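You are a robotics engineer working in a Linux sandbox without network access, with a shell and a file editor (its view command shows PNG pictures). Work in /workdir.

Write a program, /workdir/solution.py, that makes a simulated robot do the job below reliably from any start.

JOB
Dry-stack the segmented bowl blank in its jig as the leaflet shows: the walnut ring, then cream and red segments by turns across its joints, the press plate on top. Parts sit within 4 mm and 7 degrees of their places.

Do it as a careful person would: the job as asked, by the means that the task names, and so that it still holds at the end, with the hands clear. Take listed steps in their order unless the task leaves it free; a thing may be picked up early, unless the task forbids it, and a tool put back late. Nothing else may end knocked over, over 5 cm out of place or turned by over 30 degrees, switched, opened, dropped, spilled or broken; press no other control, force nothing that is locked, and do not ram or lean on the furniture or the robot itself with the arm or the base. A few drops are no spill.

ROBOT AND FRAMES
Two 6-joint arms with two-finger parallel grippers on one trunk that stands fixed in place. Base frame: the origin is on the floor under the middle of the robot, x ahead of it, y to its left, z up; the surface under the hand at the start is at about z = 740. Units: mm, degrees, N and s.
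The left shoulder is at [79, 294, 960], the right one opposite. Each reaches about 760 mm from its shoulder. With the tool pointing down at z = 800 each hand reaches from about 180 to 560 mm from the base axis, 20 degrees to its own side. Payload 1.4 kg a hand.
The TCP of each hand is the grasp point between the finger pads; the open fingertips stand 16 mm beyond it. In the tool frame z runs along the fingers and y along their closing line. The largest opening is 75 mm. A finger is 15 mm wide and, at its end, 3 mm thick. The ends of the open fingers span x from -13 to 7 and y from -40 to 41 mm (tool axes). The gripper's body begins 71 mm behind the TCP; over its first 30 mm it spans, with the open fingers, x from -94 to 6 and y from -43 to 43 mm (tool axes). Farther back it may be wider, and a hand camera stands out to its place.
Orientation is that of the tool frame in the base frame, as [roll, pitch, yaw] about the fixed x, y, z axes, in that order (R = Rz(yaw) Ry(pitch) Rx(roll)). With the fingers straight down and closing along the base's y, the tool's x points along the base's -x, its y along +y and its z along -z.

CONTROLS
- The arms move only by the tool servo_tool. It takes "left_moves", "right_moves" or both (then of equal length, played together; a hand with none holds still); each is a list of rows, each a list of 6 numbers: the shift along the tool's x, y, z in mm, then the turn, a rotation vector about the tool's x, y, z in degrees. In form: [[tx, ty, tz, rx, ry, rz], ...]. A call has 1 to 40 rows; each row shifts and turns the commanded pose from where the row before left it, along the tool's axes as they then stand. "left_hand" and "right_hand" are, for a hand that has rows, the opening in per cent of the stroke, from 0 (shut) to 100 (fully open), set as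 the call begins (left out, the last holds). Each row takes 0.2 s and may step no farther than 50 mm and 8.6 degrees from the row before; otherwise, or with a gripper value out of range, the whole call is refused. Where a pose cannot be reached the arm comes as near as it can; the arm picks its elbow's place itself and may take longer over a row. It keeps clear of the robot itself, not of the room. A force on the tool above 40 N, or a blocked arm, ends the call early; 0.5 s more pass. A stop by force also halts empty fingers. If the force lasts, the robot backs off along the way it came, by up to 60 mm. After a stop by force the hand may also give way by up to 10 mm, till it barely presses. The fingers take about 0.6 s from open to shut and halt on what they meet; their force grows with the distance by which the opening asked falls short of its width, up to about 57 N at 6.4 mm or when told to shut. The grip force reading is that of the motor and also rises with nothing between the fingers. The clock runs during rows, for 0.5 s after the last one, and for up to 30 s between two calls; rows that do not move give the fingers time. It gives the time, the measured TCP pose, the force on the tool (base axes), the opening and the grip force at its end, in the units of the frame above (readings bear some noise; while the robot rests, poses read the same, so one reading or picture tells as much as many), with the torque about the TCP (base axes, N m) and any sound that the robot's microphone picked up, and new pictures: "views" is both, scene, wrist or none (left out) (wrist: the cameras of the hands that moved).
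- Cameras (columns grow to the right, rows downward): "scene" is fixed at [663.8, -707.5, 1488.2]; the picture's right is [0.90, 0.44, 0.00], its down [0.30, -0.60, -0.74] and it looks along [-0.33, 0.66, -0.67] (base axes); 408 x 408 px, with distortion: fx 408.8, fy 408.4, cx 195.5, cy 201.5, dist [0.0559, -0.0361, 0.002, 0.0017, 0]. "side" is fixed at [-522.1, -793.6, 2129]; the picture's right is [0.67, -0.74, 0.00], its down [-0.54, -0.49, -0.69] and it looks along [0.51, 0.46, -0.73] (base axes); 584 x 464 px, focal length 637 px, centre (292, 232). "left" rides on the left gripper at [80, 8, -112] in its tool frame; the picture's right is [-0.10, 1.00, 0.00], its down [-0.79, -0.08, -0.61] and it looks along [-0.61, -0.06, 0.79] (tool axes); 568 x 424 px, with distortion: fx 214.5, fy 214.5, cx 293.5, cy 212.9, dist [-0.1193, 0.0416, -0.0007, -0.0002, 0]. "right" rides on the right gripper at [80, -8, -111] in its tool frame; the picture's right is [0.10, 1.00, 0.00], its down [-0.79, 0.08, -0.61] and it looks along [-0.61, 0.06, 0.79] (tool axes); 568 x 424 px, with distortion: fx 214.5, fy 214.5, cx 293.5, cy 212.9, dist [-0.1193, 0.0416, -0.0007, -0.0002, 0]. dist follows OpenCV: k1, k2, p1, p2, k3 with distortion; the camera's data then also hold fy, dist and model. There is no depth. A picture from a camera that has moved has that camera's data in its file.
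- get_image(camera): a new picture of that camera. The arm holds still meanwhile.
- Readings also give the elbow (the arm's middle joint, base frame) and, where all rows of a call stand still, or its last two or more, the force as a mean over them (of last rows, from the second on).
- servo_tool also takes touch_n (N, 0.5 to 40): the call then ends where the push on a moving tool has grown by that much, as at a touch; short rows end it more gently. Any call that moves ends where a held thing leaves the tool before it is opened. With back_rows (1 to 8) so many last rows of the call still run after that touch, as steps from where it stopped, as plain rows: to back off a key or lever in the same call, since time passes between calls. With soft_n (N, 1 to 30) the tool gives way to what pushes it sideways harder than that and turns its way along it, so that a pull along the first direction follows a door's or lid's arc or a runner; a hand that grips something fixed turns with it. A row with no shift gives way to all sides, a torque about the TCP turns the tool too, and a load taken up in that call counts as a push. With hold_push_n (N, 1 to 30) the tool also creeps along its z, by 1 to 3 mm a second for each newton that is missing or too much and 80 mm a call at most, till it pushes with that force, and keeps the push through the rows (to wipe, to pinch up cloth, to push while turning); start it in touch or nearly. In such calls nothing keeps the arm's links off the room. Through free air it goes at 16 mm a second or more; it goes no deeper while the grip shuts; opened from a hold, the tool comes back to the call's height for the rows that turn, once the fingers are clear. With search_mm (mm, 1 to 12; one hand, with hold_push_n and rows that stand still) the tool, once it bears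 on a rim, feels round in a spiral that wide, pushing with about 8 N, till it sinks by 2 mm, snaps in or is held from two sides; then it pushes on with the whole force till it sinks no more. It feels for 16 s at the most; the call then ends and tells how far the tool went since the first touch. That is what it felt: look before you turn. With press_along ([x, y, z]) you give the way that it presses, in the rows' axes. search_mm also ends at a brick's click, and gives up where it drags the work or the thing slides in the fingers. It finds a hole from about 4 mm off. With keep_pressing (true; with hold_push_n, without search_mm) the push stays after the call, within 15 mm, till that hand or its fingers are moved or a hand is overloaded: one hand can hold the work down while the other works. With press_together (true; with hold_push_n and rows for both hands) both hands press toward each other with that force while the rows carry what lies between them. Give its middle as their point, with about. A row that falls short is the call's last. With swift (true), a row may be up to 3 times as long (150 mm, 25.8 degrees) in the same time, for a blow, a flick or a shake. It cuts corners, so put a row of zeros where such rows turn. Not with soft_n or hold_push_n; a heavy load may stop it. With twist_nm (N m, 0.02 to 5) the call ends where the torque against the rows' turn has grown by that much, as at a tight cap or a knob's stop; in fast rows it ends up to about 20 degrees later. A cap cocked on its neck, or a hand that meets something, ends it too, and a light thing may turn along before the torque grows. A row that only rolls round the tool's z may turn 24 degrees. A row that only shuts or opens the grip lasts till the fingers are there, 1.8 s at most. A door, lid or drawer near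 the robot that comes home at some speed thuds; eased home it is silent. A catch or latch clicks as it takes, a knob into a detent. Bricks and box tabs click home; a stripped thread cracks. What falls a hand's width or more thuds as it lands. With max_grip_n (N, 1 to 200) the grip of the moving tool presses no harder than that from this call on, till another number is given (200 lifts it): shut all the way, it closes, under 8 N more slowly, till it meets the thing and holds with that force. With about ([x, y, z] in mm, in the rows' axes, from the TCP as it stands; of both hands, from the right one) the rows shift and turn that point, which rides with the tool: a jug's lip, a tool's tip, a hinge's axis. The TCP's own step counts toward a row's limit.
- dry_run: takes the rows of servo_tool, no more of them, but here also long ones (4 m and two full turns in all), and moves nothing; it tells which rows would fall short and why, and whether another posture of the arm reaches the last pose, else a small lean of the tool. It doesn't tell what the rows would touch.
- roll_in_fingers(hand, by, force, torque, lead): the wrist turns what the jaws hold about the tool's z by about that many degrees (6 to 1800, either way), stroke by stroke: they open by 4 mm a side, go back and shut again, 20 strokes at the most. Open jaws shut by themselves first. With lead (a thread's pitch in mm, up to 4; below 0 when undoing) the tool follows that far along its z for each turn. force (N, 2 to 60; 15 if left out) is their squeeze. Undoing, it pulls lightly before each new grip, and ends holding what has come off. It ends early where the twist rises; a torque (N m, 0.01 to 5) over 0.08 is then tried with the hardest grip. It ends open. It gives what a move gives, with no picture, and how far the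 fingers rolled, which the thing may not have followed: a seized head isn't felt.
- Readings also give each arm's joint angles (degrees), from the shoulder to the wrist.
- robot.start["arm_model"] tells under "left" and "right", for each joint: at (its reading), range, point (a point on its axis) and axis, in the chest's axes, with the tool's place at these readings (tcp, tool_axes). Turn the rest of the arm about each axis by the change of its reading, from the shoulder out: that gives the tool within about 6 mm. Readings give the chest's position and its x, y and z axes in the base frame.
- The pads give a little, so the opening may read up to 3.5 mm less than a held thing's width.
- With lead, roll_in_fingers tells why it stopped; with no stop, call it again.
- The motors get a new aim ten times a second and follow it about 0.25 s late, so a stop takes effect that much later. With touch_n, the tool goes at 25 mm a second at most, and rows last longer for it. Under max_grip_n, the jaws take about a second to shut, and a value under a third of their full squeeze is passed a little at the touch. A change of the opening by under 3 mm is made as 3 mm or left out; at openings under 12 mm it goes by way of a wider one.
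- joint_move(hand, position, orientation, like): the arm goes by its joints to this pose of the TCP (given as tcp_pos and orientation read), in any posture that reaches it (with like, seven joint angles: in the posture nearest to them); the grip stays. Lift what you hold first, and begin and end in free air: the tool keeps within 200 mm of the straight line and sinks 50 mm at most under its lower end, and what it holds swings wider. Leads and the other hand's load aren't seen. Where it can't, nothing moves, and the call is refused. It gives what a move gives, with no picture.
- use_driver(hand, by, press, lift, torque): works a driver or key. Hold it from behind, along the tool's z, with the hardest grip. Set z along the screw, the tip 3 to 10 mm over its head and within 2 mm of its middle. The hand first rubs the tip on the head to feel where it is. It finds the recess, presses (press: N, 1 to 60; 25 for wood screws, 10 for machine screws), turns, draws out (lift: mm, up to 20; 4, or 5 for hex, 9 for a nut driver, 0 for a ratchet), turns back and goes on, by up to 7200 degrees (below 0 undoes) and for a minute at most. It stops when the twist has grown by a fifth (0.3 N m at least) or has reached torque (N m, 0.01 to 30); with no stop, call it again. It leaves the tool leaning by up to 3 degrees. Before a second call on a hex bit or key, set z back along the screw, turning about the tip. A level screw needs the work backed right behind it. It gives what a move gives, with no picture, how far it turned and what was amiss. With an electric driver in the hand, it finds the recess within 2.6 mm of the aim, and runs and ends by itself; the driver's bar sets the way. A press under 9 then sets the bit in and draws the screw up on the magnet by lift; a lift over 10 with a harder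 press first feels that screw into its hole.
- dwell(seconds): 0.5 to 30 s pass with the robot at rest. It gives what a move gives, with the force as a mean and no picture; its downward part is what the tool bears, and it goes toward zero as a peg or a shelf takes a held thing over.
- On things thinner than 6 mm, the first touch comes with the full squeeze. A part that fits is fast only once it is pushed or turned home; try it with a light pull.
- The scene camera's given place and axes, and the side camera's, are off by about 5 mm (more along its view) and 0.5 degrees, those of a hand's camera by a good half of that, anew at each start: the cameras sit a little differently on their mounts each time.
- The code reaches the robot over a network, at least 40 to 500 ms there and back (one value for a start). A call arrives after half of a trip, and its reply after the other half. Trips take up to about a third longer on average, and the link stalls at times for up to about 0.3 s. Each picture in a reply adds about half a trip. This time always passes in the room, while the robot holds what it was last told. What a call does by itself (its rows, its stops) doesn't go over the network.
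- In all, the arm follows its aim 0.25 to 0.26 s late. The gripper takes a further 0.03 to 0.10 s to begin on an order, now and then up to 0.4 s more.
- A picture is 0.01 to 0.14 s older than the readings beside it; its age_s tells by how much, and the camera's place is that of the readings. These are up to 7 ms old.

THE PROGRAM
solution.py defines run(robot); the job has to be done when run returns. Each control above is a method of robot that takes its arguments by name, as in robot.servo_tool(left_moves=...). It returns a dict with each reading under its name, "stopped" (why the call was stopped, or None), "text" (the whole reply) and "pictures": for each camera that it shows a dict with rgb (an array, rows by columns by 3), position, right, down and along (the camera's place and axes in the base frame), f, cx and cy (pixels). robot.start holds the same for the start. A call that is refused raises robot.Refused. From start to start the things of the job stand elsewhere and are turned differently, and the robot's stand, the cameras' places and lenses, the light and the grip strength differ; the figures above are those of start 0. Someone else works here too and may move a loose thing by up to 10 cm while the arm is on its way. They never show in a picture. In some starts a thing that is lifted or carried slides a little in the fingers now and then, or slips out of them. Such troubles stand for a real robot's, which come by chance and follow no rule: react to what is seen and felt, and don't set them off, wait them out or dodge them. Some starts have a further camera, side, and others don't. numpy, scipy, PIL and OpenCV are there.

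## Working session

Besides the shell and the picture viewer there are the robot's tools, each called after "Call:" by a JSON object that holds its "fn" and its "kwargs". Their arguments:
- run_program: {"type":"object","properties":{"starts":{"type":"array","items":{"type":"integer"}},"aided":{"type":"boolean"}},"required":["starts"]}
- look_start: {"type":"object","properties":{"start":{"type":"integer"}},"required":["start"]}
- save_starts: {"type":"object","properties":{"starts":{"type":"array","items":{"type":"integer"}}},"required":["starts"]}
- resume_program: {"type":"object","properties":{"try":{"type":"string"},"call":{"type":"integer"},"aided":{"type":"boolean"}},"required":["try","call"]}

Start 0 reads:
time_s: 0.0
left_tcp_pos: [344.2, 194.9, 963.9]
left_orientation: [179.8, 0.1, 179.4]
left_force: [-0.4, 0.2, 0.4]
left_torque: [0.05, -0.01, 0.02]
left_gripper_width: 74.9
left_finger_force: 0.1
left_joint angles: [18.0, 15.9, 0.0, 90.0, 74.0, 90.3, 17.4]
left_elbow: [148.1, 271.1, 1214.0]
right_tcp_pos: [266.0, -457.6, 1018.1]
right_orientation: [-179.5, -0.4, 179.3]
right_force: [-0.2, 0.2, -0.4]
right_torque: [-0.02, -0.06, -0.02]
right_gripper_width: 74.9
right_finger_force: 0.0
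right_joint angles: [-31.9, 5.7, 0.0, 90.0, 84.4, 90.6, -31.3]
right_elbow: [98.9, -324.2, 1223.0]
chest position: [-0.1, 0.1, 959.8]
chest axes: [[1.0, -0.0002, 0.0], [0.0002, 1.0, 0.0], [0.0, 0.0, 1.0]]
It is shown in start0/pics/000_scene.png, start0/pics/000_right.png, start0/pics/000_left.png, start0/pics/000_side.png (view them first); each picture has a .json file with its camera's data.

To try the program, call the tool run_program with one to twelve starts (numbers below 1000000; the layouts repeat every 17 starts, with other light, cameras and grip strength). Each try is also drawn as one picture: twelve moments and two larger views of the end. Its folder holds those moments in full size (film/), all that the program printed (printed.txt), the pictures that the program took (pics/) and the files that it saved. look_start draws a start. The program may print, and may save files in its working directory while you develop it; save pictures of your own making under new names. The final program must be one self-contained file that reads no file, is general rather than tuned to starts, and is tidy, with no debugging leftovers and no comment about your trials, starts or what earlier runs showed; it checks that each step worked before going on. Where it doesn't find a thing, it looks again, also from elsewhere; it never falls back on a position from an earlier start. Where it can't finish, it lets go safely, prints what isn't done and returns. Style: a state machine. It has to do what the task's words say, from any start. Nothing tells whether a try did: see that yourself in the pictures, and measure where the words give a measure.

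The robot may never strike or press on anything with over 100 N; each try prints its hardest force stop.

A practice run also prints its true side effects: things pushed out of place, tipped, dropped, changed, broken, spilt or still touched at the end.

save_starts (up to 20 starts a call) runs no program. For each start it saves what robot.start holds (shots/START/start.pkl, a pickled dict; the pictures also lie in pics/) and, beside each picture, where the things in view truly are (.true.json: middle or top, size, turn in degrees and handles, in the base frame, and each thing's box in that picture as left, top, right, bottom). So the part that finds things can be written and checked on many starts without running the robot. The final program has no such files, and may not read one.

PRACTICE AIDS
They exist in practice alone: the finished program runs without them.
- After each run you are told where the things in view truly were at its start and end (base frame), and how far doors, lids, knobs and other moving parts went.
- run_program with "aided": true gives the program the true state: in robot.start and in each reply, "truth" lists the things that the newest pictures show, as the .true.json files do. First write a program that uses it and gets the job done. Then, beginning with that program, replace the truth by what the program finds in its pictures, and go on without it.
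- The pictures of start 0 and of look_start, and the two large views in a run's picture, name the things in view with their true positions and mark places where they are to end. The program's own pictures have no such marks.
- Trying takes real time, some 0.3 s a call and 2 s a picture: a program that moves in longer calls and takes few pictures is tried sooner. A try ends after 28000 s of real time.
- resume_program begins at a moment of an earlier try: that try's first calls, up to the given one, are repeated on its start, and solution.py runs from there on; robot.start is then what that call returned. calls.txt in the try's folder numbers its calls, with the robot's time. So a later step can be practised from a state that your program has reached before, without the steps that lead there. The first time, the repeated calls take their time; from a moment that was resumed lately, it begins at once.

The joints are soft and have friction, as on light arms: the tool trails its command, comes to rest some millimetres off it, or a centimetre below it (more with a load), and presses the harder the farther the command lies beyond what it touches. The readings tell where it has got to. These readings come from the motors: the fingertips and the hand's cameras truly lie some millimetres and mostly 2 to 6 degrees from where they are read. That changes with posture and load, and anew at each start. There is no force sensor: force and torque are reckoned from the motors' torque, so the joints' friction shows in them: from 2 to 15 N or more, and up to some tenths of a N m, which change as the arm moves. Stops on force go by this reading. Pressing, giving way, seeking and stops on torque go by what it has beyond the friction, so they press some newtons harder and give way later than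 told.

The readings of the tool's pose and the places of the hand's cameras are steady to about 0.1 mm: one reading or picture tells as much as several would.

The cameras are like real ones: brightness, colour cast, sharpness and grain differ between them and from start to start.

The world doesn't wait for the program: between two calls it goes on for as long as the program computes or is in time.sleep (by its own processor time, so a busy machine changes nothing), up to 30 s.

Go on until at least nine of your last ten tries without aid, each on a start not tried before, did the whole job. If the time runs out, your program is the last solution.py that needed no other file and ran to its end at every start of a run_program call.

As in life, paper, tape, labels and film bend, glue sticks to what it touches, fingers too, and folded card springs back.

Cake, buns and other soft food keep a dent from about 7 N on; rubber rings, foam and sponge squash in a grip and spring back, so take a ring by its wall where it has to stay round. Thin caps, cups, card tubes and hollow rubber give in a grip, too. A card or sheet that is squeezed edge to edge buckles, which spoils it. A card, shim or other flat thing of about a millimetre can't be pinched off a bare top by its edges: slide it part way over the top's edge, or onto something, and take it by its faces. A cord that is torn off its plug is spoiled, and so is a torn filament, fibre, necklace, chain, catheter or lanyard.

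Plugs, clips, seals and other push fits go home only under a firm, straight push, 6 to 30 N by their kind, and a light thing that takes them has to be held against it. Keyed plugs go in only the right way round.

```bash
cd /workdir; ls -laR . | head -50; for f in start0/pics/*.json; do echo $f; cat $f; echo; done; nproc; free -g; python3 -c "import cv2, scipy, numpy, sys; print(cv2.__version__, scipy.__version__, numpy.__version__, sys.version)"; pip list 2>/dev/null
```

```text
.:
total 16
drwxr-xr-x  4 agent agent 4096 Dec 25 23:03 .
drwxr-xr-x 22 root  root  4096 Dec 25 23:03 ..
drwxr-xr-x  2 agent agent 4096 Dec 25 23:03 pics
drwxr-xr-x  3 agent agent 4096 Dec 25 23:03 start0

./pics:
total 8
drwxr-xr-x 2 agent agent 4096 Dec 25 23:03 .
drwxr-xr-x 4 agent agent 4096 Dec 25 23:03 ..

./start0:
total 12
drwxr-xr-x 3 agent agent 4096 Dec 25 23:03 .
drwxr-xr-x 4 agent agent 4096 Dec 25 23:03 ..
drwxr-xr-x 2 agent agent 4096 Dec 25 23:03 pics

./start0/pics:
total 1384
drwxr-xr-x 2 agent agent   4096 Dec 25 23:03 .
drwxr-xr-x 3 agent agent   4096 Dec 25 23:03 ..
-rw-r--r-- 1 agent agent    277 Jan  1  1970 000_left.json
-rw-r--r-- 1 agent agent 301625 Jan  1  1970 000_left.png
-rw-r--r-- 1 agent agent    278 Jan  1  1970 000_right.json
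-rw-r--r-- 1 agent agent 340254 Jan  1  1970 000_right.png
-rw-r--r-- 1 agent agent    272 Jan  1  1970 000_scene.json
-rw-r--r-- 1 agent agent 291415 Jan  1  1970 000_scene.png
-rw-r--r-- 1 agent agent    197 Jan  1  1970 000_side.json
-rw-r--r-- 1 agent agent 448327 Jan  1  1970 000_side.png
start0/pics/000_left.json
{"position": [263.8, 203.1, 1075.9], "right": [0.1083, 0.9941, 0.0054], "down": [0.7847, -0.0888, 0.6134], "along": [0.6103, -0.0623, -0.7897], "f": 214.5, "cx": 293.5, "cy": 212.9, "fy": 214.5, "dist": [-0.1193, 0.0416, -0.0007, -0.0002, 0], "model": "radial", "age_s": 0.112}
start0/pics/000_right.json
{"position": [186.6, -462.5, 1131.1], "right": [-0.0847, 0.9964, -0.0073], "down": [0.7921, 0.0718, 0.6061], "along": [0.6044, 0.0455, -0.7954], "f": 214.5, "cx": 293.5, "cy": 212.9, "fy": 214.5, "dist": [-0.1193, 0.0416, -0.0007, -0.0002, 0], "model": "radial", "age_s": 0.128}
start0/pics/000_scene.json
{"position": [663.8, -707.5, 1488.2], "right": [0.8966, 0.4428, 0.0], "down": [0.2978, -0.603, -0.7401], "along": [-0.3277, 0.6636, -0.6725], "f": 408.8, "cx": 195.5, "cy": 201.5, "fy": 408.4, "dist": [0.0559, -0.0361, 0.002, 0.0017, 0], "model": "radial", "age_s": 0.117}
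start0/pics/000_side.json
{"position": [-522.1, -793.6, 2129.0], "right": [0.6703, -0.7421, 0.0], "down": [-0.5395, -0.4873, -0.6867], "along": [0.5096, 0.4602, -0.727], "f": 637.4, "cx": 292.0, "cy": 232.0, "age_s": 0.121}
2
               total        used        free      shared  buff/cache   available
Mem:               3           0           3           0           0           3
Swap:              0           0           0
4.12.0 1.16.1 2.3.5 3.13.15 (main, Aug  5 2026, 12:25:43) [GCC 15.3.0]
```

View /workdir/start0/pics/000_scene.png

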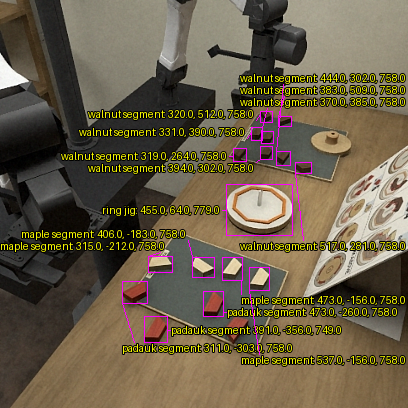

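View /workdir/start0/pics/000_right.png

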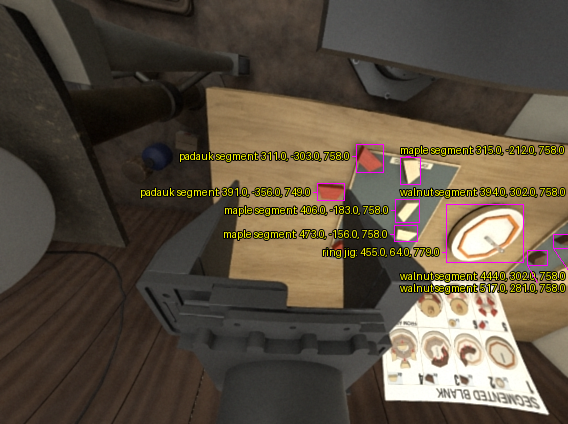

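View /workdir/start0/pics/000_left.png

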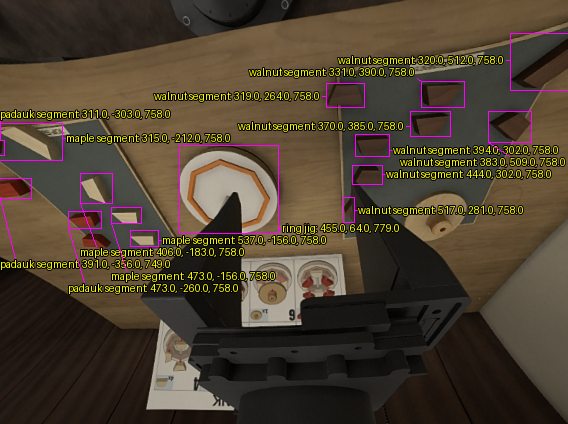

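View /workdir/start0/pics/000_side.png

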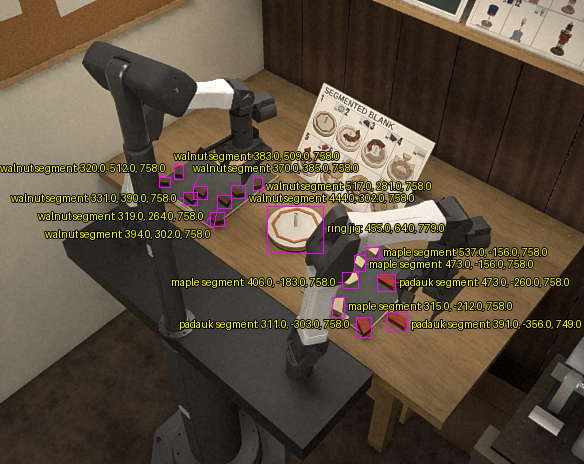

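Call:
{"fn": "save_starts", "kwargs": {"starts": [0,1,2,3,4,5,6,7,8,9,10,11,12,13,14,15,16]}}

```text
shots/0: start.pkl, pics/000_scene.true.json, pics/000_right.true.json, pics/000_left.true.json, pics/000_side.true.json
shots/1: start.pkl, pics/000_scene.true.json, pics/000_right.true.json, pics/000_left.true.json, pics/000_side.true.json
shots/2: start.pkl, pics/000_scene.true.json, pics/000_right.true.json, pics/000_left.true.json, pics/000_side.true.json
shots/3: start.pkl, pics/000_scene.true.json, pics/000_right.true.json, pics/000_left.true.json, pics/000_side.true.json
shots/4: start.pkl, pics/000_scene.true.json, pics/000_right.true.json, pics/000_left.true.json, pics/000_side.true.json
shots/5: start.pkl, pics/000_scene.true.json, pics/000_right.true.json, pics/000_left.true.json, pics/000_side.true.json
shots/6: start.pkl, pics/000_scene.true.json, pics/000_right.true.json, pics/000_left.true.json, pics/000_side.true.json
shots/7: start.pkl, pics/000_scene.true.json, pics/000_right.true.json, pics/000_left.true.json, pics/000_side.true.json
shots/8: start.pkl, pics/000_scene.true.json, pics/000_right.true.json, pics/000_left.true.json, pics/000_side.true.json
shots/9: start.pkl, pics/000_scene.true.json, pics/000_right.true.json, pics/000_left.true.json, pics/000_side.true.json
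shots/10: start.pkl, pics/000_scene.true.json, pics/000_right.true.json, pics/000_left.true.json, pics/000_side.true.json
shots/11: start.pkl, pics/000_scene.true.json, pics/000_right.true.json, pics/000_left.true.json, pics/000_side.true.json
shots/12: start.pkl, pics/000_scene.true.json, pics/000_right.true.json, pics/000_left.true.json, pics/000_side.true.json
shots/13: start.pkl, pics/000_scene.true.json, pics/000_right.true.json, pics/000_left.true.json, pics/000_side.true.json
shots/14: start.pkl, pics/000_scene.true.json, pics/000_right.true.json, pics/000_left.true.json, pics/000_side.true.json
shots/15: start.pkl, pics/000_scene.true.json, pics/000_right.true.json, pics/000_left.true.json, pics/000_side.true.json
shots/16: start.pkl, pics/000_scene.true.json, pics/000_right.true.json, pics/000_left.true.json, pics/000_side.true.json
```

```bash
cd /workdir; ls -la shots/0 shots/0/pics; cat shots/0/pics/000_side.true.json; echo; python3 -c "
import pickle
s=pickle.load(open('shots/0/start.pkl','rb'))
for k,v in s.items():
    if k=='pictures':
        for c,p in v.items(): print(c,{a:(b if a!='rgb' else b.shape) for a,b in p.items()})
    else: print(k,':',v)
"
```

```text
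shots/0:
total 2712
drwxr-xr-x  3 agent agent    4096 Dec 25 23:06 .
drwxr-xr-x 19 agent agent    4096 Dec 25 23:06 ..
drwxr-xr-x  2 agent agent    4096 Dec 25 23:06 pics
-rw-r--r--  1 agent agent 2762660 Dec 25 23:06 start.pkl

shots/0/pics:
total 1372
drwxr-xr-x 2 agent agent   4096 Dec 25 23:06 .
drwxr-xr-x 3 agent agent   4096 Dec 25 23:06 ..
-rw-r--r-- 1 agent agent    277 Jan  1  1970 000_left.json
-rw-r--r-- 1 agent agent 287045 Jan  1  1970 000_left.png
-rw-r--r-- 1 agent agent   2778 Jan  1  1970 000_left.true.json
-rw-r--r-- 1 agent agent    278 Jan  1  1970 000_right.json
-rw-r--r-- 1 agent agent 339542 Jan  1  1970 000_right.png
-rw-r--r-- 1 agent agent   2588 Jan  1  1970 000_right.true.json
-rw-r--r-- 1 agent agent    272 Jan  1  1970 000_scene.json
-rw-r--r-- 1 agent agent 282011 Jan  1  1970 000_scene.png
-rw-r--r-- 1 agent agent   2791 Jan  1  1970 000_scene.true.json
-rw-r--r-- 1 agent agent    197 Jan  1  1970 000_side.json
-rw-r--r-- 1 agent agent 450190 Jan  1  1970 000_side.png
-rw-r--r-- 1 agent agent   2791 Jan  1  1970 000_side.true.json
{"time_s": 0.0, "things": [{"name": "ring jig", "centre": [455.0, 64.0, 779.0], "size": [170.0, 170.0, 78.0], "yaw": -30.0, "tilt": 0, "foot_top_z": [740.0, 818.0], "box": [267, 206, 323, 253]}, {"name": "walnut segment", "centre": [319.0, 264.0, 758.0], "size": [47.0, 24.0, 18.0], "yaw": 85.0, "tilt": 0, "foot_top_z": [749.0, 767.0], "box": [210, 212, 224, 226]}, {"name": "walnut segment", "centre": [331.0, 390.0, 758.0], "size": [47.0, 24.0, 18.0], "yaw": -93.0, "tilt": 0, "foot_top_z": [749.0, 767.0], "box": [183, 192, 197, 205]}, {"name": "walnut segment", "centre": [320.0, 512.0, 758.0], "size": [47.0, 24.0, 18.0], "yaw": -50.0, "tilt": 0, "foot_top_z": [749.0, 767.0], "box": [159, 177, 170, 187]}, {"name":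 "walnut segment", "centre": [394.0, 302.0, 758.0], "size": [47.0, 24.0, 18.0], "yaw": -92.0, "tilt": 0, "foot_top_z": [749.0, 767.0], "box": [217, 195, 231, 208]}, {"name": "walnut segment", "centre": [370.0, 385.0, 758.0], "size": [47.0, 24.0, 18.0], "yaw": -89.0, "tilt": 0, "foot_top_z": [749.0, 767.0], "box": [193, 186, 207, 199]}, {"name": "walnut segment", "centre": [383.0, 509.0, 758.0], "size": [47.0, 24.0, 18.0], "yaw": 55.0, "tilt": 0, "foot_top_z": [749.0, 767.0], "box": [174, 165, 183, 179]}, {"name": "walnut segment", "centre": [444.0, 302.0, 758.0], "size": [47.0, 24.0, 18.0], "yaw": 85.0, "tilt": 0, "foot_top_z": [749.0, 767.0], "box": [231, 185, 245, 198]}, {"name": "walnut segment", "centre": [517.0, 281.0, 758.0], "size": [47.0, 24.0, 18.0], "yaw": -143.0, "tilt": 0, "foot_top_z": [749.0, 767.0], "box": [253, 177, 262, 190]}, {"name": "maple segment", "centre": [315.0, -212.0, 758.0], "size": [54.0, 26.0, 18.0], "yaw": 33.0, "tilt": 0, "foot_top_z": [749.0, 767.0], "box": [332, 297, 344, 317]}, {"name": "padauk segment", "centre": [311.0, -303.0, 758.0], "size": [54.0, 26.0, 18.0], "yaw": -121.0, "tilt": 0, "foot_top_z": [749.0, 767.0], "box": [356, 317, 371, 337]}, {"name": "maple segment", "centre": [406.0, -183.0, 758.0], "size": [54.0, 26.0, 18.0], "yaw": 166.0, "tilt": 0, "foot_top_z": [749.0, 767.0], "box": [342, 272, 358, 288]}, {"name": "padauk segment", "centre": [391.0, -356.0, 749.0], "size": [54.0, 26.0, 18.0], "yaw": -89.0, "tilt": 0, "foot_top_z": [740.0, 758.0], "box": [387, 312, 407, 331]}, {"name": "maple segment", "centre": [473.0, -156.0, 758.0], "size": [54.0, 26.0, 18.0], "yaw": -96.0, "tilt": 0, "foot_top_z": [749.0, 767.0], "box": [354, 255, 365, 271]}, {"name": "padauk segment", "centre": [473.0, -260.0, 758.0], "size": [54.0, 26.0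, 18.0], "yaw": -89.0, "tilt": 0, "foot_top_z": [749.0, 767.0], "box": [377, 274, 395, 291]}, {"name": "maple segment", "centre": [537.0, -156.0, 758.0], "size": [54.0, 26.0, 18.0], "yaw": -95.0, "tilt": 0, "foot_top_z": [749.0, 767.0], "box": [365, 247, 379, 258]}]}
stopped : None
text : time_s: 0.0
left_tcp_pos: [344.2, 194.9, 963.9]
left_orientation: [179.8, 0.1, 179.4]
left_force: [-0.4, 0.2, 0.4]
left_torque: [0.05, -0.01, 0.02]
left_gripper_width: 74.9
left_finger_force: 0.1
left_joint angles: [18.0, 15.9, 0.0, 90.0, 74.0, 90.3, 17.4]
left_elbow: [148.1, 271.1, 1214.0]
right_tcp_pos: [266.0, -457.6, 1018.1]
right_orientation: [-179.5, -0.4, 179.3]
right_force: [-0.2, 0.2, -0.4]
right_torque: [-0.02, -0.06, -0.02]
right_gripper_width: 74.9
right_finger_force: 0.0
right_joint angles: [-31.9, 5.7, 0.0, 90.0, 84.4, 90.6, -31.3]
right_elbow: [98.9, -324.2, 1223.0]
chest position: [-0.1, 0.1, 959.8]
chest axes: [[1.0, -0.0002, 0.0], [0.0002, 1.0, 0.0], [0.0, 0.0, 1.0]]
time_s : 0.0
left_tcp_pos : [344.2, 194.9, 963.9]
left_orientation : [179.8, 0.1, 179.4]
left_force : [-0.4, 0.2, 0.4]
left_torque : [0.05, -0.01, 0.02]
left_gripper_width : 74.9
left_finger_force : 0.1
left_joint angles : [18.0, 15.9, 0.0, 90.0, 74.0, 90.3, 17.4]
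left_elbow : [148.1, 271.1, 1214.0]
right_tcp_pos : [266.0, -457.6, 1018.1]
right_orientation : [-179.5, -0.4, 179.3]
right_force : [-0.2, 0.2, -0.4]
right_torque : [-0.02, -0.06, -0.02]
right_gripper_width : 74.9
right_finger_force : 0.0
right_joint angles : [-31.9, 5.7, 0.0, 90.0, 84.4, 90.6, -31.3]
right_elbow : [98.9, -324.2, 1223.0]
chest position : [-0.1, 0.1, 959.8]
chest axes : [[1.0, -0.0002, 0.0], [0.0002, 1.0, 0.0], [0.0, 0.0, 1.0]]
scene {'position': array([ 663.8, -707.5, 1488.2]), 'right': array([0.8966, 0.4428, 0.    ]), 'down': array([ 0.2978, -0.603 , -0.7401]), 'along': array([-0.3277,  0.6636, -0.6725]), 'f': 408.8, 'cx': 195.5, 'cy': 201.5, 'fy': 408.4, 'dist': array([ 0.0559, -0.0361,  0.002 ,  0.0017,  0.    ]), 'model': 'radial', 'age_s': 0.117, 'rgb': (408, 408, 3)}
right {'position': array([ 186.6, -462.5, 1131.1]), 'right': array([-0.0847,  0.9964, -0.0073]), 'down': array([0.7921, 0.0718, 0.6061]), 'along': array([ 0.6044,  0.0455, -0.7954]), 'f': 214.5, 'cx': 293.5, 'cy': 212.9, 'fy': 214.5, 'dist': array([-0.1193,  0.0416, -0.0007, -0.0002,  0.    ]), 'model': 'radial', 'age_s': 0.128, 'rgb': (424, 568, 3)}
left {'position': array([ 263.8,  203.1, 1075.9]), 'right': array([0.1083, 0.9941, 0.0054]), 'down': array([ 0.7847, -0.0888,  0.6134]), 'along': array([ 0.6103, -0.0623, -0.7897]), 'f': 214.5, 'cx': 293.5, 'cy': 212.9, 'fy': 214.5, 'dist': array([-0.1193,  0.0416, -0.0007, -0.0002,  0.    ]), 'model': 'radial', 'age_s': 0.112, 'rgb': (424, 568, 3)}
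side {'position': array([-522.1, -793.6, 2129. ]), 'right': array([ 0.6703, -0.7421,  0.    ]), 'down': array([-0.5395, -0.4873, -0.6867]), 'along': array([ 0.5096,  0.4602, -0.727 ]), 'f': 637.4, 'cx': 292.0, 'cy': 232.0, 'age_s': 0.121, 'rgb': (464, 584, 3)}
arm_model : {'left': {'at': [17.95, 15.9, 0.0, 90.04, 74.0, 90.28, 17.41], 'range': [[-148.0, 173.0], [-88.0, 118.0], [0.0, 0.0], [2.0, 175.0], [-88.0, 88.0], [2.0, 178.0], [-118.0, 118.0]], 'point': [[60.0, 300.0, -40.9], [79.0, 293.8, 0.0], [79.0, 293.8, 0.0], [147.8, 271.5, 253.9], [387.6, 193.8, 244.3], [425.3, 181.6, 170.4], [387.8, 194.0, 135.0]], 'axis': [[0.0, 0.0, -1.0], [0.3082, 0.9513, 0.0], [0.0, 0.0, 0.0], [0.3082, 0.9513, 0.0], [0.3082, 0.9513, 0.0], [0.9513, -0.3082, 0.0012], [-0.0026, -0.0042, 1.0]], 'slides': [False, False, False, False, False, False, False], 'tcp': [344.1, 194.9, 3.9], 'tool_axes': [[-1.0, 0.0095, -0.0026], [0.0095, 0.9999, 0.0043], [0.0026, 0.0042, -1.0]]}, 'right': {'at': [-31.91, 5.68, 0.0, 89.99, 84.37, 90.62, -31.25], 'range': [[-148.0, 173.0], [-88.0, 118.0], [0.0, 0.0], [2.0, 175.0], [-88.0, 88.0], [2.0, 178.0], [-118.0, 118.0]], 'point': [[60.0, -300.0, -40.9], [77.0, -310.5, 0.0], [77.0, -310.5, 0.0], [99.2, -324.4, 262.7], [311.2, -456.3, 298.2], [344.6, -477.2, 224.2], [310.9, -456.6, 188.9]], 'axis': [[0.0, 0.0, 1.0], [0.5285, 0.8489, 0.0], [0.0, 0.0, 0.0], [0.5285, 0.8489, 0.0], [0.5285, 0.8489, 0.0], [-0.8489, 0.5285, 0.0007], [-0.0063, -0.0088, -0.9999]], 'slides': [False, False, False, False, False, False, False], 'tcp': [266.1, -457.3, 58.2], 'tool_axes': [[-0.9999, 0.0114, 0.0062], [0.0113, 0.9999, -0.0089], [-0.0063, -0.0088, -0.9999]]}}
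```

```bash
cd /workdir; mkdir -p v; cat > sheet.py <<'E'
import cv2, numpy as np, sys
def sheet(files, out, cols, scale=1.0, labels=None):
    ims=[cv2.imread(f) if isinstance(f,str) else f for f in files]
    ims=[cv2.resize(i,None,fx=scale,fy=scale,interpolation=cv2.INTER_CUBIC if scale>1 else cv2.INTER_AREA) for i in ims]
    h=max(i.shape[0] for i in ims); w=max(i.shape[1] for i in ims)
    rows=(len(ims)+cols-1)//cols
    S=np.zeros((rows*h,cols*w,3),np.uint8)
    for k,i in enumerate(ims):
        r,c=divmod(k,cols); S[r*h:r*h+i.shape[0],c*w:c*w+i.shape[1]]=i
        if labels: cv2.putText(S,str(labels[k]),(c*w+4,r*h+16),cv2.FONT_HERSHEY_SIMPLEX,0.5,(0,255,255),1)
    cv2.imwrite(out,S)
E
python3 -c "
from sheet import *
import pickle
sheet([f'shots/{i}/pics/000_scene.png' for i in range(17)][:9],'v/a.png',3,1.0,list(range(9)))
sheet([f'shots/{i}/pics/000_scene.png' for i in range(17)][9:],'v/b.png',3,1.0,list(range(9,17)))
for i in range(17):
    s=pickle.load(open(f'shots/{i}/start.pkl','rb'))
    print(i,s['left_tcp_pos'],s['left_orientation'],s['right_tcp_pos'],s['right_orientation'],s['chest position'],[(c,p['rgb'].shape[:2],p['f']) for c,p in s['pictures'].items()], s['pictures']['scene']['position'])
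"
```

```text
0 [344.2, 194.9, 963.9] [179.8, 0.1, 179.4] [266.0, -457.6, 1018.1] [-179.5, -0.4, 179.3] [-0.1, 0.1, 959.8] [('scene', (408, 408), 408.8), ('right', (424, 568), 214.5), ('left', (424, 568), 214.5), ('side', (464, 584), 637.4)] [ 663.8 -707.5 1488.2]
1 [318.7, 235.2, 996.0] [179.9, 0.2, 179.8] [268.0, -42.3, 964.6] [179.9, 0.1, -179.1] [0.3, -0.0, 959.9] [('scene', (408, 408), 423.2), ('right', (424, 568), 214.5), ('left', (424, 568), 214.5), ('side', (464, 584), 550.4)] [ 660.1 -609.9 1378.1]
2 [354.7, 243.9, 964.8] [-179.7, 0.0, 179.6] [317.9, -97.8, 964.2] [-179.9, 0.2, -179.0] [0.1, 0.1, 959.9] [('scene', (408, 408), 561.7), ('right', (424, 568), 214.5), ('left', (424, 568), 214.5), ('side', (464, 584), 589.4)] [ -89.3 -563.3 1908.4]
3 [324.9, 224.9, 964.0] [179.8, 0.0, 179.7] [269.1, -37.4, 999.7] [180.0, 0.1, -179.1] [-0.1, -0.0, 960.0] [('scene', (408, 408), 561.7), ('right', (424, 568), 214.5), ('left', (424, 568), 214.5), ('side', (464, 584), 522.6)] [-408.  -866.4 2069.5]
4 [326.4, 225.1, 1010.4] [179.5, 0.3, 179.5] [321.0, -84.8, 964.6] [-180.0, 0.1, -179.2] [0.2, 0.0, 960.0] [('scene', (408, 408), 433.3), ('right', (424, 568), 214.5), ('left', (424, 568), 214.5), ('side', (464, 584), 637.4)] [ 735.2 -380.1 1581.6]
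5 [320.6, 233.1, 962.9] [179.5, 0.2, 179.7] [314.6, -106.0, 963.6] [179.6, 0.0, -179.2] [0.1, 0.0, 960.0] [('scene', (408, 408), 561.7), ('right', (424, 568), 214.5), ('left', (424, 568), 214.5), ('side', (464, 584), 560.7)] [ 720.5 -852.2 1618.6]
6 [347.4, 188.4, 964.1] [179.5, 0.2, 179.5] [320.6, -89.6, 964.3] [-179.9, 0.3, -179.3] [-0.0, -0.1, 959.8] [('scene', (408, 408), 561.7), ('right', (424, 568), 214.5), ('left', (424, 568), 214.5), ('side', (464, 584), 531.6)] [-237.1 -906.3 2196.5]
7 [323.7, 226.6, 1006.5] [179.8, 0.1, 179.6] [288.4, -420.4, 960.5] [179.9, -0.6, 179.3] [-0.1, 0.1, 959.7] [('scene', (408, 408), 525.4), ('right', (424, 568), 214.5), ('left', (424, 568), 214.5), ('side', (464, 584), 637.4)] [ 506.4 -755.6 1401.6]
8 [291.4, 161.2, 1022.9] [-179.8, 0.0, 179.3] [288.5, -418.7, 961.1] [-179.8, -0.9, 179.5] [0.0, 0.0, 960.0] [('scene', (408, 408), 442.1), ('right', (424, 568), 214.5), ('left', (424, 568), 214.5), ('side', (464, 584), 531.2)] [ 684.7 -497.6 1650.3]
9 [360.9, 287.5, 963.4] [-180.0, 0.0, 179.6] [268.1, -31.3, 964.2] [179.7, -0.5, -179.2] [0.2, 0.0, 960.0] [('scene', (408, 408), 361.8), ('right', (424, 568), 214.5), ('left', (424, 568), 214.5), ('side', (464, 584), 637.4)] [ 662.2 -378.5 1549.5]
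10 [274.2, 445.2, 1011.2] [179.5, -0.5, -179.5] [302.9, -134.7, 964.0] [179.4, -0.3, -179.3] [0.2, 0.1, 960.1] [('scene', (408, 408), 422.3), ('right', (424, 568), 214.5), ('left', (424, 568), 214.5), ('side', (464, 584), 491.5)] [ 570.  -761.5 1423.1]
11 [299.6, 256.9, 963.6] [179.8, -0.1, 179.6] [294.3, -406.2, 959.8] [-179.8, -1.2, 179.5] [-0.1, -0.0, 960.1] [('scene', (408, 408), 471.4), ('right', (424, 568), 214.5), ('left', (424, 568), 214.5), ('side', (464, 584), 637.4)] [ 602.1 -430.9 1731.7]
12 [327.5, 222.5, 963.5] [179.8, 0.2, 179.8] [268.2, -54.2, 963.4] [-179.5, 0.5, -179.1] [0.2, -0.0, 960.1] [('scene', (408, 408), 561.7), ('right', (424, 568), 214.5), ('left', (424, 568), 214.5), ('side', (464, 584), 637.4)] [-321.  -673.2 1721.6]
13 [268.4, 455.3, 961.9] [179.9, -0.8, -179.5] [256.7, -471.9, 961.3] [-179.6, -0.5, 179.4] [-0.1, 0.1, 960.0] [('scene', (408, 408), 456.9), ('right', (424, 568), 214.5), ('left', (424, 568), 214.5), ('side', (464, 584), 637.4)] [ 775.8 -723.7 1426.6]
14 [339.4, 199.2, 963.8] [-179.4, -0.3, 179.6] [299.7, -143.4, 964.1] [179.4, -0.1, -179.3] [-0.0, -0.0, 960.1] [('scene', (408, 408), 363.4), ('right', (424, 568), 214.5), ('left', (424, 568), 214.5), ('side', (464, 584), 637.4)] [ 704.4 -409.7 1639.6]
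15 [322.7, 228.5, 963.6] [179.8, 0.0, 179.7] [266.7, -39.5, 965.1] [179.5, -0.4, -179.2] [0.0, -0.0, 959.9] [('scene', (408, 408), 561.7), ('right', (424, 568), 214.5), ('left', (424, 568), 214.5), ('side', (464, 584), 637.4)] [ 775.3 -807.4 1588.2]
16 [270.8, 451.9, 960.0] [-180.0, -0.9, -179.4] [255.1, -473.8, 1023.2] [-180.0, -0.1, 179.3] [-0.0, 0.0, 960.1] [('scene', (408, 408), 561.7), ('right', (424, 568), 214.5), ('left', (424, 568), 214.5), ('side', (464, 584), 637.4)] [ 521.6 -924.7 1853.6]
```

View /workdir/v/a.png

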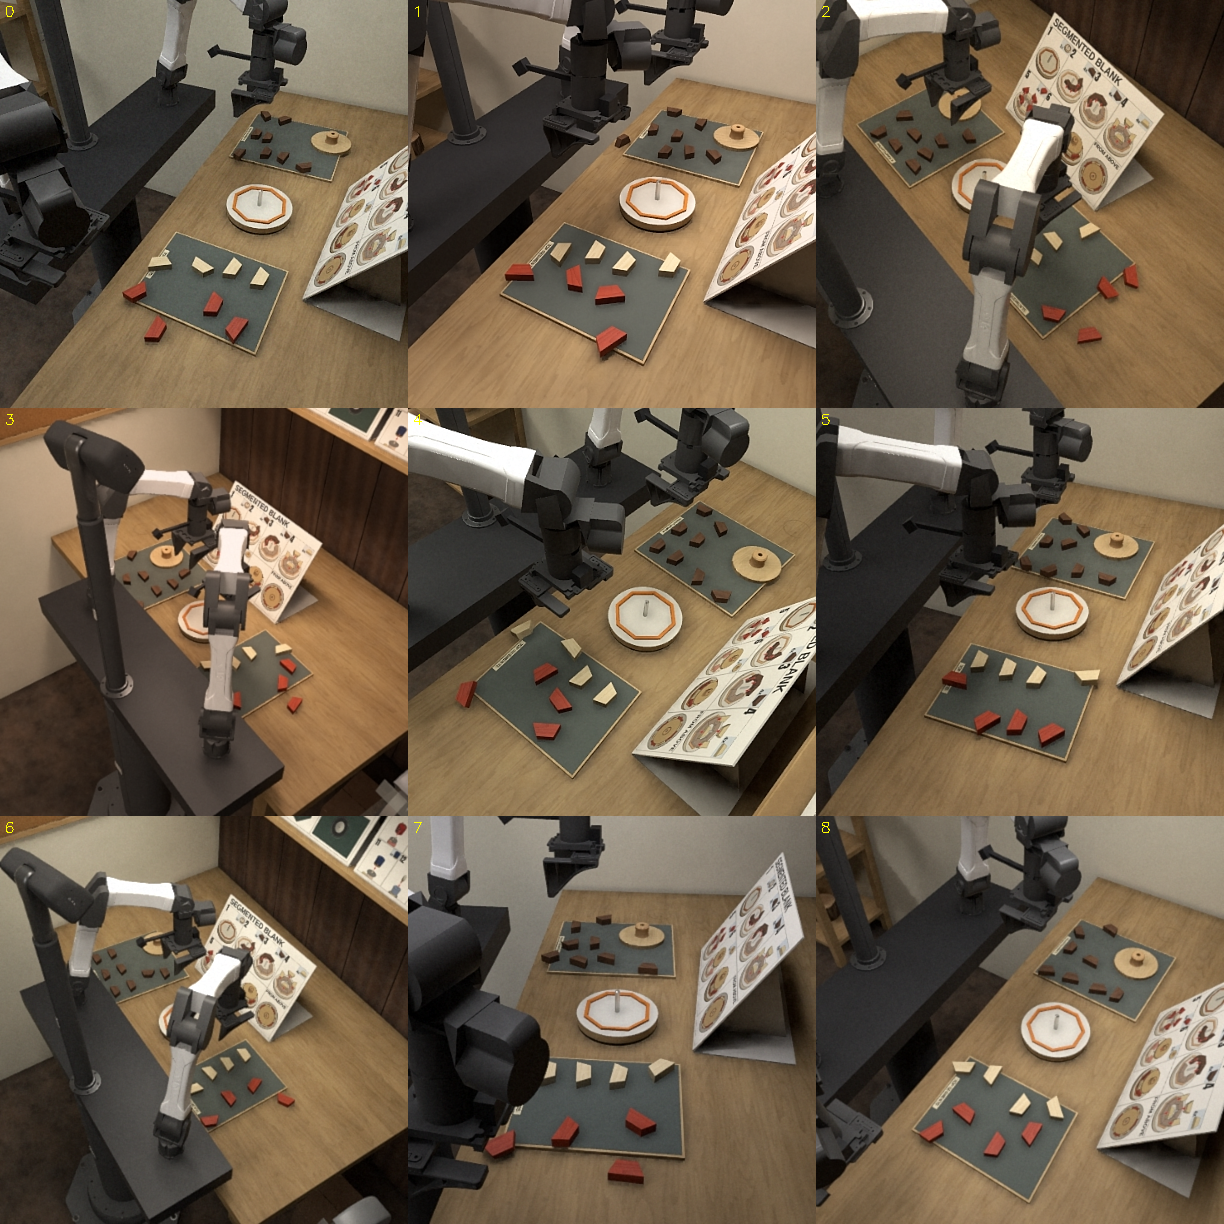

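View /workdir/v/b.png

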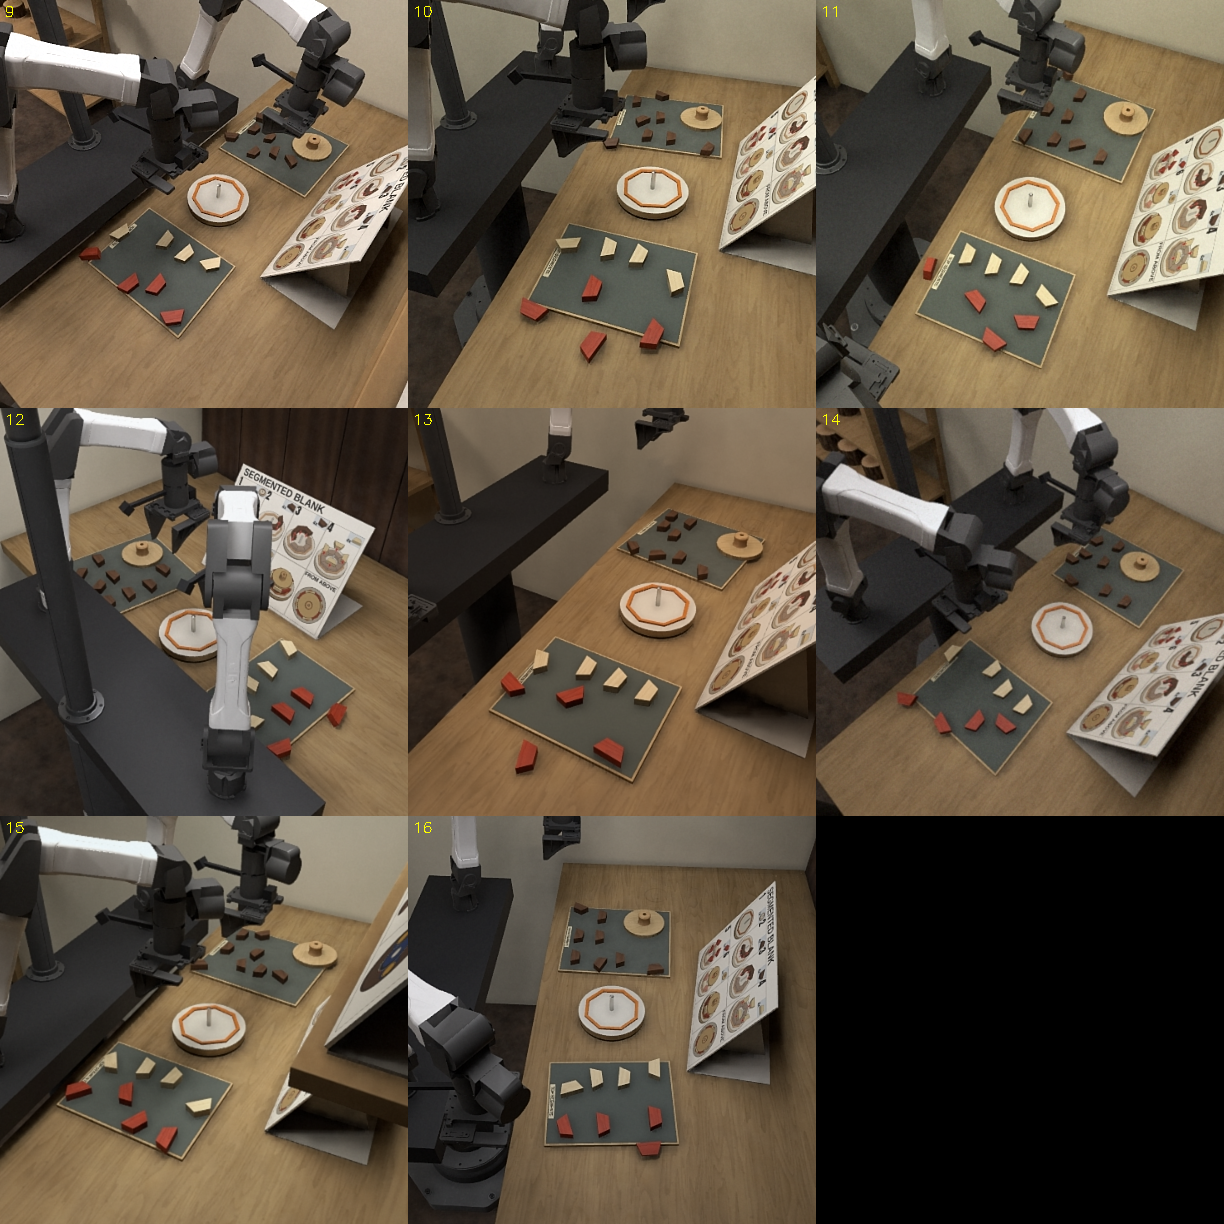

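```bash
cd /workdir; python3 -c "
import json,glob
for i in range(17):
    T={}
    for f in glob.glob(f'shots/{i}/pics/*.true.json'):
        for t in json.load(open(f))['things']:
            T[(t['name'],tuple(t['centre']))]=t
    print('---',i, len(T))
    print('; '.join(f\"{t['name'][:3]} {[int(c) for c in t['centre']]} {int(t['yaw'])}\"+(f\" tilt{t['tilt']}\" if t['tilt'] else '') for k,t in sorted(T.items())))
    if i==0: print(set((t['name'],tuple(t['size'])) for t in T.values()))
    ex=[t for t in T.values() if t['name'][:3] not in('wal','map','pad','rin')]
    if ex: print(ex)
"
python3 -c "
from sheet import *
a=cv2.imread('shots/2/pics/000_scene.png')[0:220,170:370]
b=cv2.imread('shots/0/pics/000_right.png')[280:424,370:560][::-1,::-1]
sheet([a,b],'v/a.png',2,4.0)
"
```

```text
--- 0 16
map [315, -212, 758] 33; map [406, -183, 758] 166; map [473, -156, 758] -96; map [537, -156, 758] -95; pad [311, -303, 758] -121; pad [391, -356, 749] -89; pad [473, -260, 758] -89; rin [455, 64, 779] -30; wal [319, 264, 758] 85; wal [320, 512, 758] -50; wal [331, 390, 758] -93; wal [370, 385, 758] -89; wal [383, 509, 758] 55; wal [394, 302, 758] -92; wal [444, 302, 758] 85; wal [517, 281, 758] -143
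{('padauk segment', (54.0, 26.0, 18.0)), ('maple segment', (54.0, 26.0, 18.0)), ('walnut segment', (47.0, 24.0, 18.0)), ('ring jig', (170.0, 170.0, 78.0))}
--- 1 16
map [295, -139, 758] 96; map [359, -106, 758] -84; map [423, -106, 758] -96; map [500, -68, 758] -92; pad [256, -215, 758] 27; pad [354, -182, 758] 127; pad [428, -182, 758] 36; rin [401, 99, 779] 15; wal [210, 308, 752] -108 tilt90; wal [266, 390, 758] -78; wal [278, 513, 758] -176; wal [339, 388, 758] -86; wal [341, 298, 758] -93; wal [373, 481, 758] 91; wal [396, 327, 758] -67; wal [459, 338, 758] -44
--- 2 16
map [262, -72, 758] 164; map [355, -92, 758] -82; map [419, -90, 758] -94; map [501, -119, 758] -8; pad [295, -230, 758] 128; pad [328, -309, 749] -28; pad [429, -257, 757] 92 tilt18; rin [387, 141, 779] 6; wal [269, 463, 758] -180; wal [280, 308, 758] -89; wal [280, 398, 758] -95; wal [328, 323, 758] -75; wal [340, 398, 758] -87; wal [356, 477, 758] -34; wal [382, 336, 758] 79; wal [450, 304, 758] 81
--- 3 16
map [243, -24, 758] 149; map [309, -56, 758] -84; map [373, -56, 758] -96; map [463, -100, 758] -17; pad [230, -168, 758] 55; pad [361, -266, 749] 19; pad [378, -199, 758] -135; rin [342, 136, 779] 27; wal [203, 318, 758] -55; wal [223, 552, 758] 37; wal [236, 452, 758] 67; wal [291, 341, 758] -97; wal [295, 431, 758] -90; wal [315, 553, 758] 37; wal [355, 338, 758] -89; wal [415, 362, 758] 12
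--- 4 16
map [224, -112, 756] -109 tilt20; map [340, -68, 758] -9; map [409, -104, 758] -90; map [472, -98, 758] -89; pad [259, -292, 755] 120 tilt20; pad [340, -151, 758] 78; pad [412, -173, 758] 171; rin [398, 107, 779] 135; wal [273, 499, 758] -174; wal [274, 305, 758] -90; wal [276, 395, 758] -96; wal [334, 304, 758] -95; wal [336, 394, 758] -88; wal [353, 473, 758] -37; wal [414, 291, 758] -68; wal [489, 280, 758] -142
--- 5 16
map [343, -93, 758] -84; map [407, -92, 758] -83; map [471, -92, 758] -95; map [567, -50, 758] -153; pad [318, -156, 758] 4; pad [417, -233, 758] 59; pad [476, -215, 758] -90; rin [430, 122, 779] -90; wal [302, 282, 758] 125; wal [321, 399, 758] -99; wal [328, 531, 758] 138; wal [373, 273, 758] -126; wal [376, 411, 758] 48; wal [400, 491, 758] -47; wal [440, 301, 758] -90; wal [515, 292, 758] 174
--- 6 16
map [234, -129, 758] -9; map [309, -106, 758] -84; map [373, -106, 758] -96; map [437, -106, 758] -95; pad [217, -246, 758] 157; pad [309, -210, 758] -90; pad [397, -212, 758] 24; rin [347, 110, 779] -156; wal [216, 355, 758] -94; wal [223, 445, 758] -100; wal [230, 535, 758] -93; wal [276, 350, 758] -99; wal [283, 440, 758] -92; wal [290, 530, 758] -98; wal [351, 369, 758] 151; wal [405, 340, 758] -97
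--- 7 16
map [345, -56, 758] -85; map [409, -56, 758] -84; map [473, -56, 758] -96; map [545, -28, 758] 48; pad [300, -226, 755] -153 tilt22; pad [399, -195, 758] -111; pad [511, -164, 758] 144; rin [456, 138, 779] -45; wal [278, 368, 758] -142; wal [316, 541, 758] -87; wal [318, 436, 758] -153; wal [351, 353, 758] -28; wal [377, 451, 758] -86; wal [391, 591, 758] -154; wal [416, 375, 758] -21; wal [517, 334, 758] -4
--- 8 16
map [302, -91, 758] -150; map [368, -69, 758] 95; map [468, -103, 758] -95; map [531, -69, 758] 134; pad [342, -252, 758] -114; pad [372, -179, 758] -9; pad [469, -207, 758] -88; rin [430, 122, 779] -90; wal [311, 292, 758] 25; wal [314, 481, 758] 131; wal [327, 406, 758] -97; wal [381, 301, 758] 16; wal [392, 542, 758] -19; wal [400, 391, 758] -7; wal [460, 305, 758] 22; wal [513, 310, 758] -94
--- 9 16
map [198, -111, 758] -99; map [301, -53, 758] -82; map [365, -51, 758] -94; map [431, -31, 758] -127; pad [184, -198, 756] 34 tilt22; pad [318, -194, 758] -97; pad [369, -155, 758] -87; rin [316, 142, 779] 67; wal [193, 368, 758] -151; wal [214, 509, 758] -171; wal [230, 448, 758] -95; wal [290, 358, 758] -94; wal [290, 448, 758] -87; wal [294, 559, 758] 79; wal [335, 399, 758] 108; wal [396, 401, 758] -33
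--- 10 16
map [325, -221, 758] -156; map [409, -206, 758] -84; map [473, -206, 758] -96; map [554, -246, 758] -69; pad [317, -384, 753] 171 tilt19; pad [409, -310, 758] -90; pad [441, -412, 749] 74; rin [452, 3, 779] 104; wal [299, 167, 754] -162 tilt25; wal [312, 404, 758] -83; wal [352, 300, 758] 55; wal [375, 461, 758] 157; wal [388, 230, 758] -89; wal [402, 334, 758] -78; wal [452, 236, 758] -81; wal [557, 215, 758] -105
--- 11 16
map [330, -48, 758] -84; map [394, -47, 758] -83; map [458, -45, 758] -95; map [527, -69, 758] 152; pad [262, -105, 753] -78 tilt90; pad [394, -134, 758] -27; pad [462, -198, 758] 165; rin [408, 129, 779] 95; wal [308, 330, 758] 85; wal [331, 442, 758] -97; wal [332, 593, 756] -49 tilt28; wal [387, 350, 758] -96; wal [391, 440, 758] -89; wal [395, 530, 758] -95; wal [444, 357, 758] 39; wal [517, 344, 758] -94
--- 12 16
map [232, -193, 758] 3; map [307, -110, 758] -82; map [371, -107, 758] -94; map [456, -91, 758] -114; pad [236, -273, 758] 163; pad [311, -214, 758] -88; pad [375, -211, 758] -87; rin [315, 97, 779] 41; wal [220, 329, 758] -95; wal [223, 478, 758] 40; wal [234, 397, 758] -153; wal [280, 323, 758] -100; wal [289, 412, 758] -93; wal [298, 502, 758] -99; wal [344, 316, 758] -92; wal [414, 347, 758] -87
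--- 13 16
map [369, -232, 758] -63; map [459, -206, 758] -84; map [523, -206, 758] -96; map [587, -206, 758] -95; pad [354, -309, 758] 158; pad [465, -413, 749] -68; pad [469, -279, 758] -131; rin [504, 32, 779] -78; wal [347, 233, 758] -48; wal [374, 440, 758] -95; wal [377, 375, 758] -96; wal [415, 229, 758] 36; wal [422, 343, 758] -94; wal [435, 423, 758] 83; wal [475, 245, 758] -93; wal [547, 212, 758] -69
--- 14 16
map [280, -188, 758] 95; map [397, -149, 758] -94; map [456, -170, 758] -93; map [520, -167, 758] -92; pad [289, -351, 755] -152 tilt20; pad [403, -333, 758] 166; pad [461, -274, 758] -86; rin [450, 73, 779] -74; wal [312, 297, 758] -180; wal [329, 419, 758] -112; wal [330, 344, 758] 176; wal [364, 226, 758] 173; wal [395, 444, 758] -91; wal [398, 354, 758] -85; wal [467, 267, 758] -84; wal [531, 269, 758] -90
--- 15 16
map [198, -107, 758] 125; map [277, -87, 758] -84; map [341, -88, 758] -96; map [429, -134, 758] -137; pad [183, -205, 758] 52; pad [277, -169, 758] 120; pad [338, -224, 758] -115; rin [332, 98, 779] 81; wal [189, 325, 758] 29; wal [224, 436, 758] -99; wal [230, 526, 758] -92; wal [285, 549, 758] -135; wal [291, 376, 758] 111; wal [305, 445, 758] 77; wal [349, 373, 758] -95; wal [405, 375, 758] -30
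--- 16 16
map [398, -217, 758] 22; map [456, -188, 758] -80; map [520, -183, 758] -92; map [589, -152, 758] 91; pad [395, -318, 758] 110; pad [479, -306, 758] -81; pad [580, -355, 753] -172 tilt22; rin [480, 22, 779] -90; wal [361, 430, 758] 149; wal [369, 217, 758] -90; wal [371, 307, 758] -96; wal [431, 306, 758] -88; wal [432, 396, 758] -94; wal [437, 195, 758] 66; wal [494, 215, 758] -87; wal [589, 184, 758] 13
```

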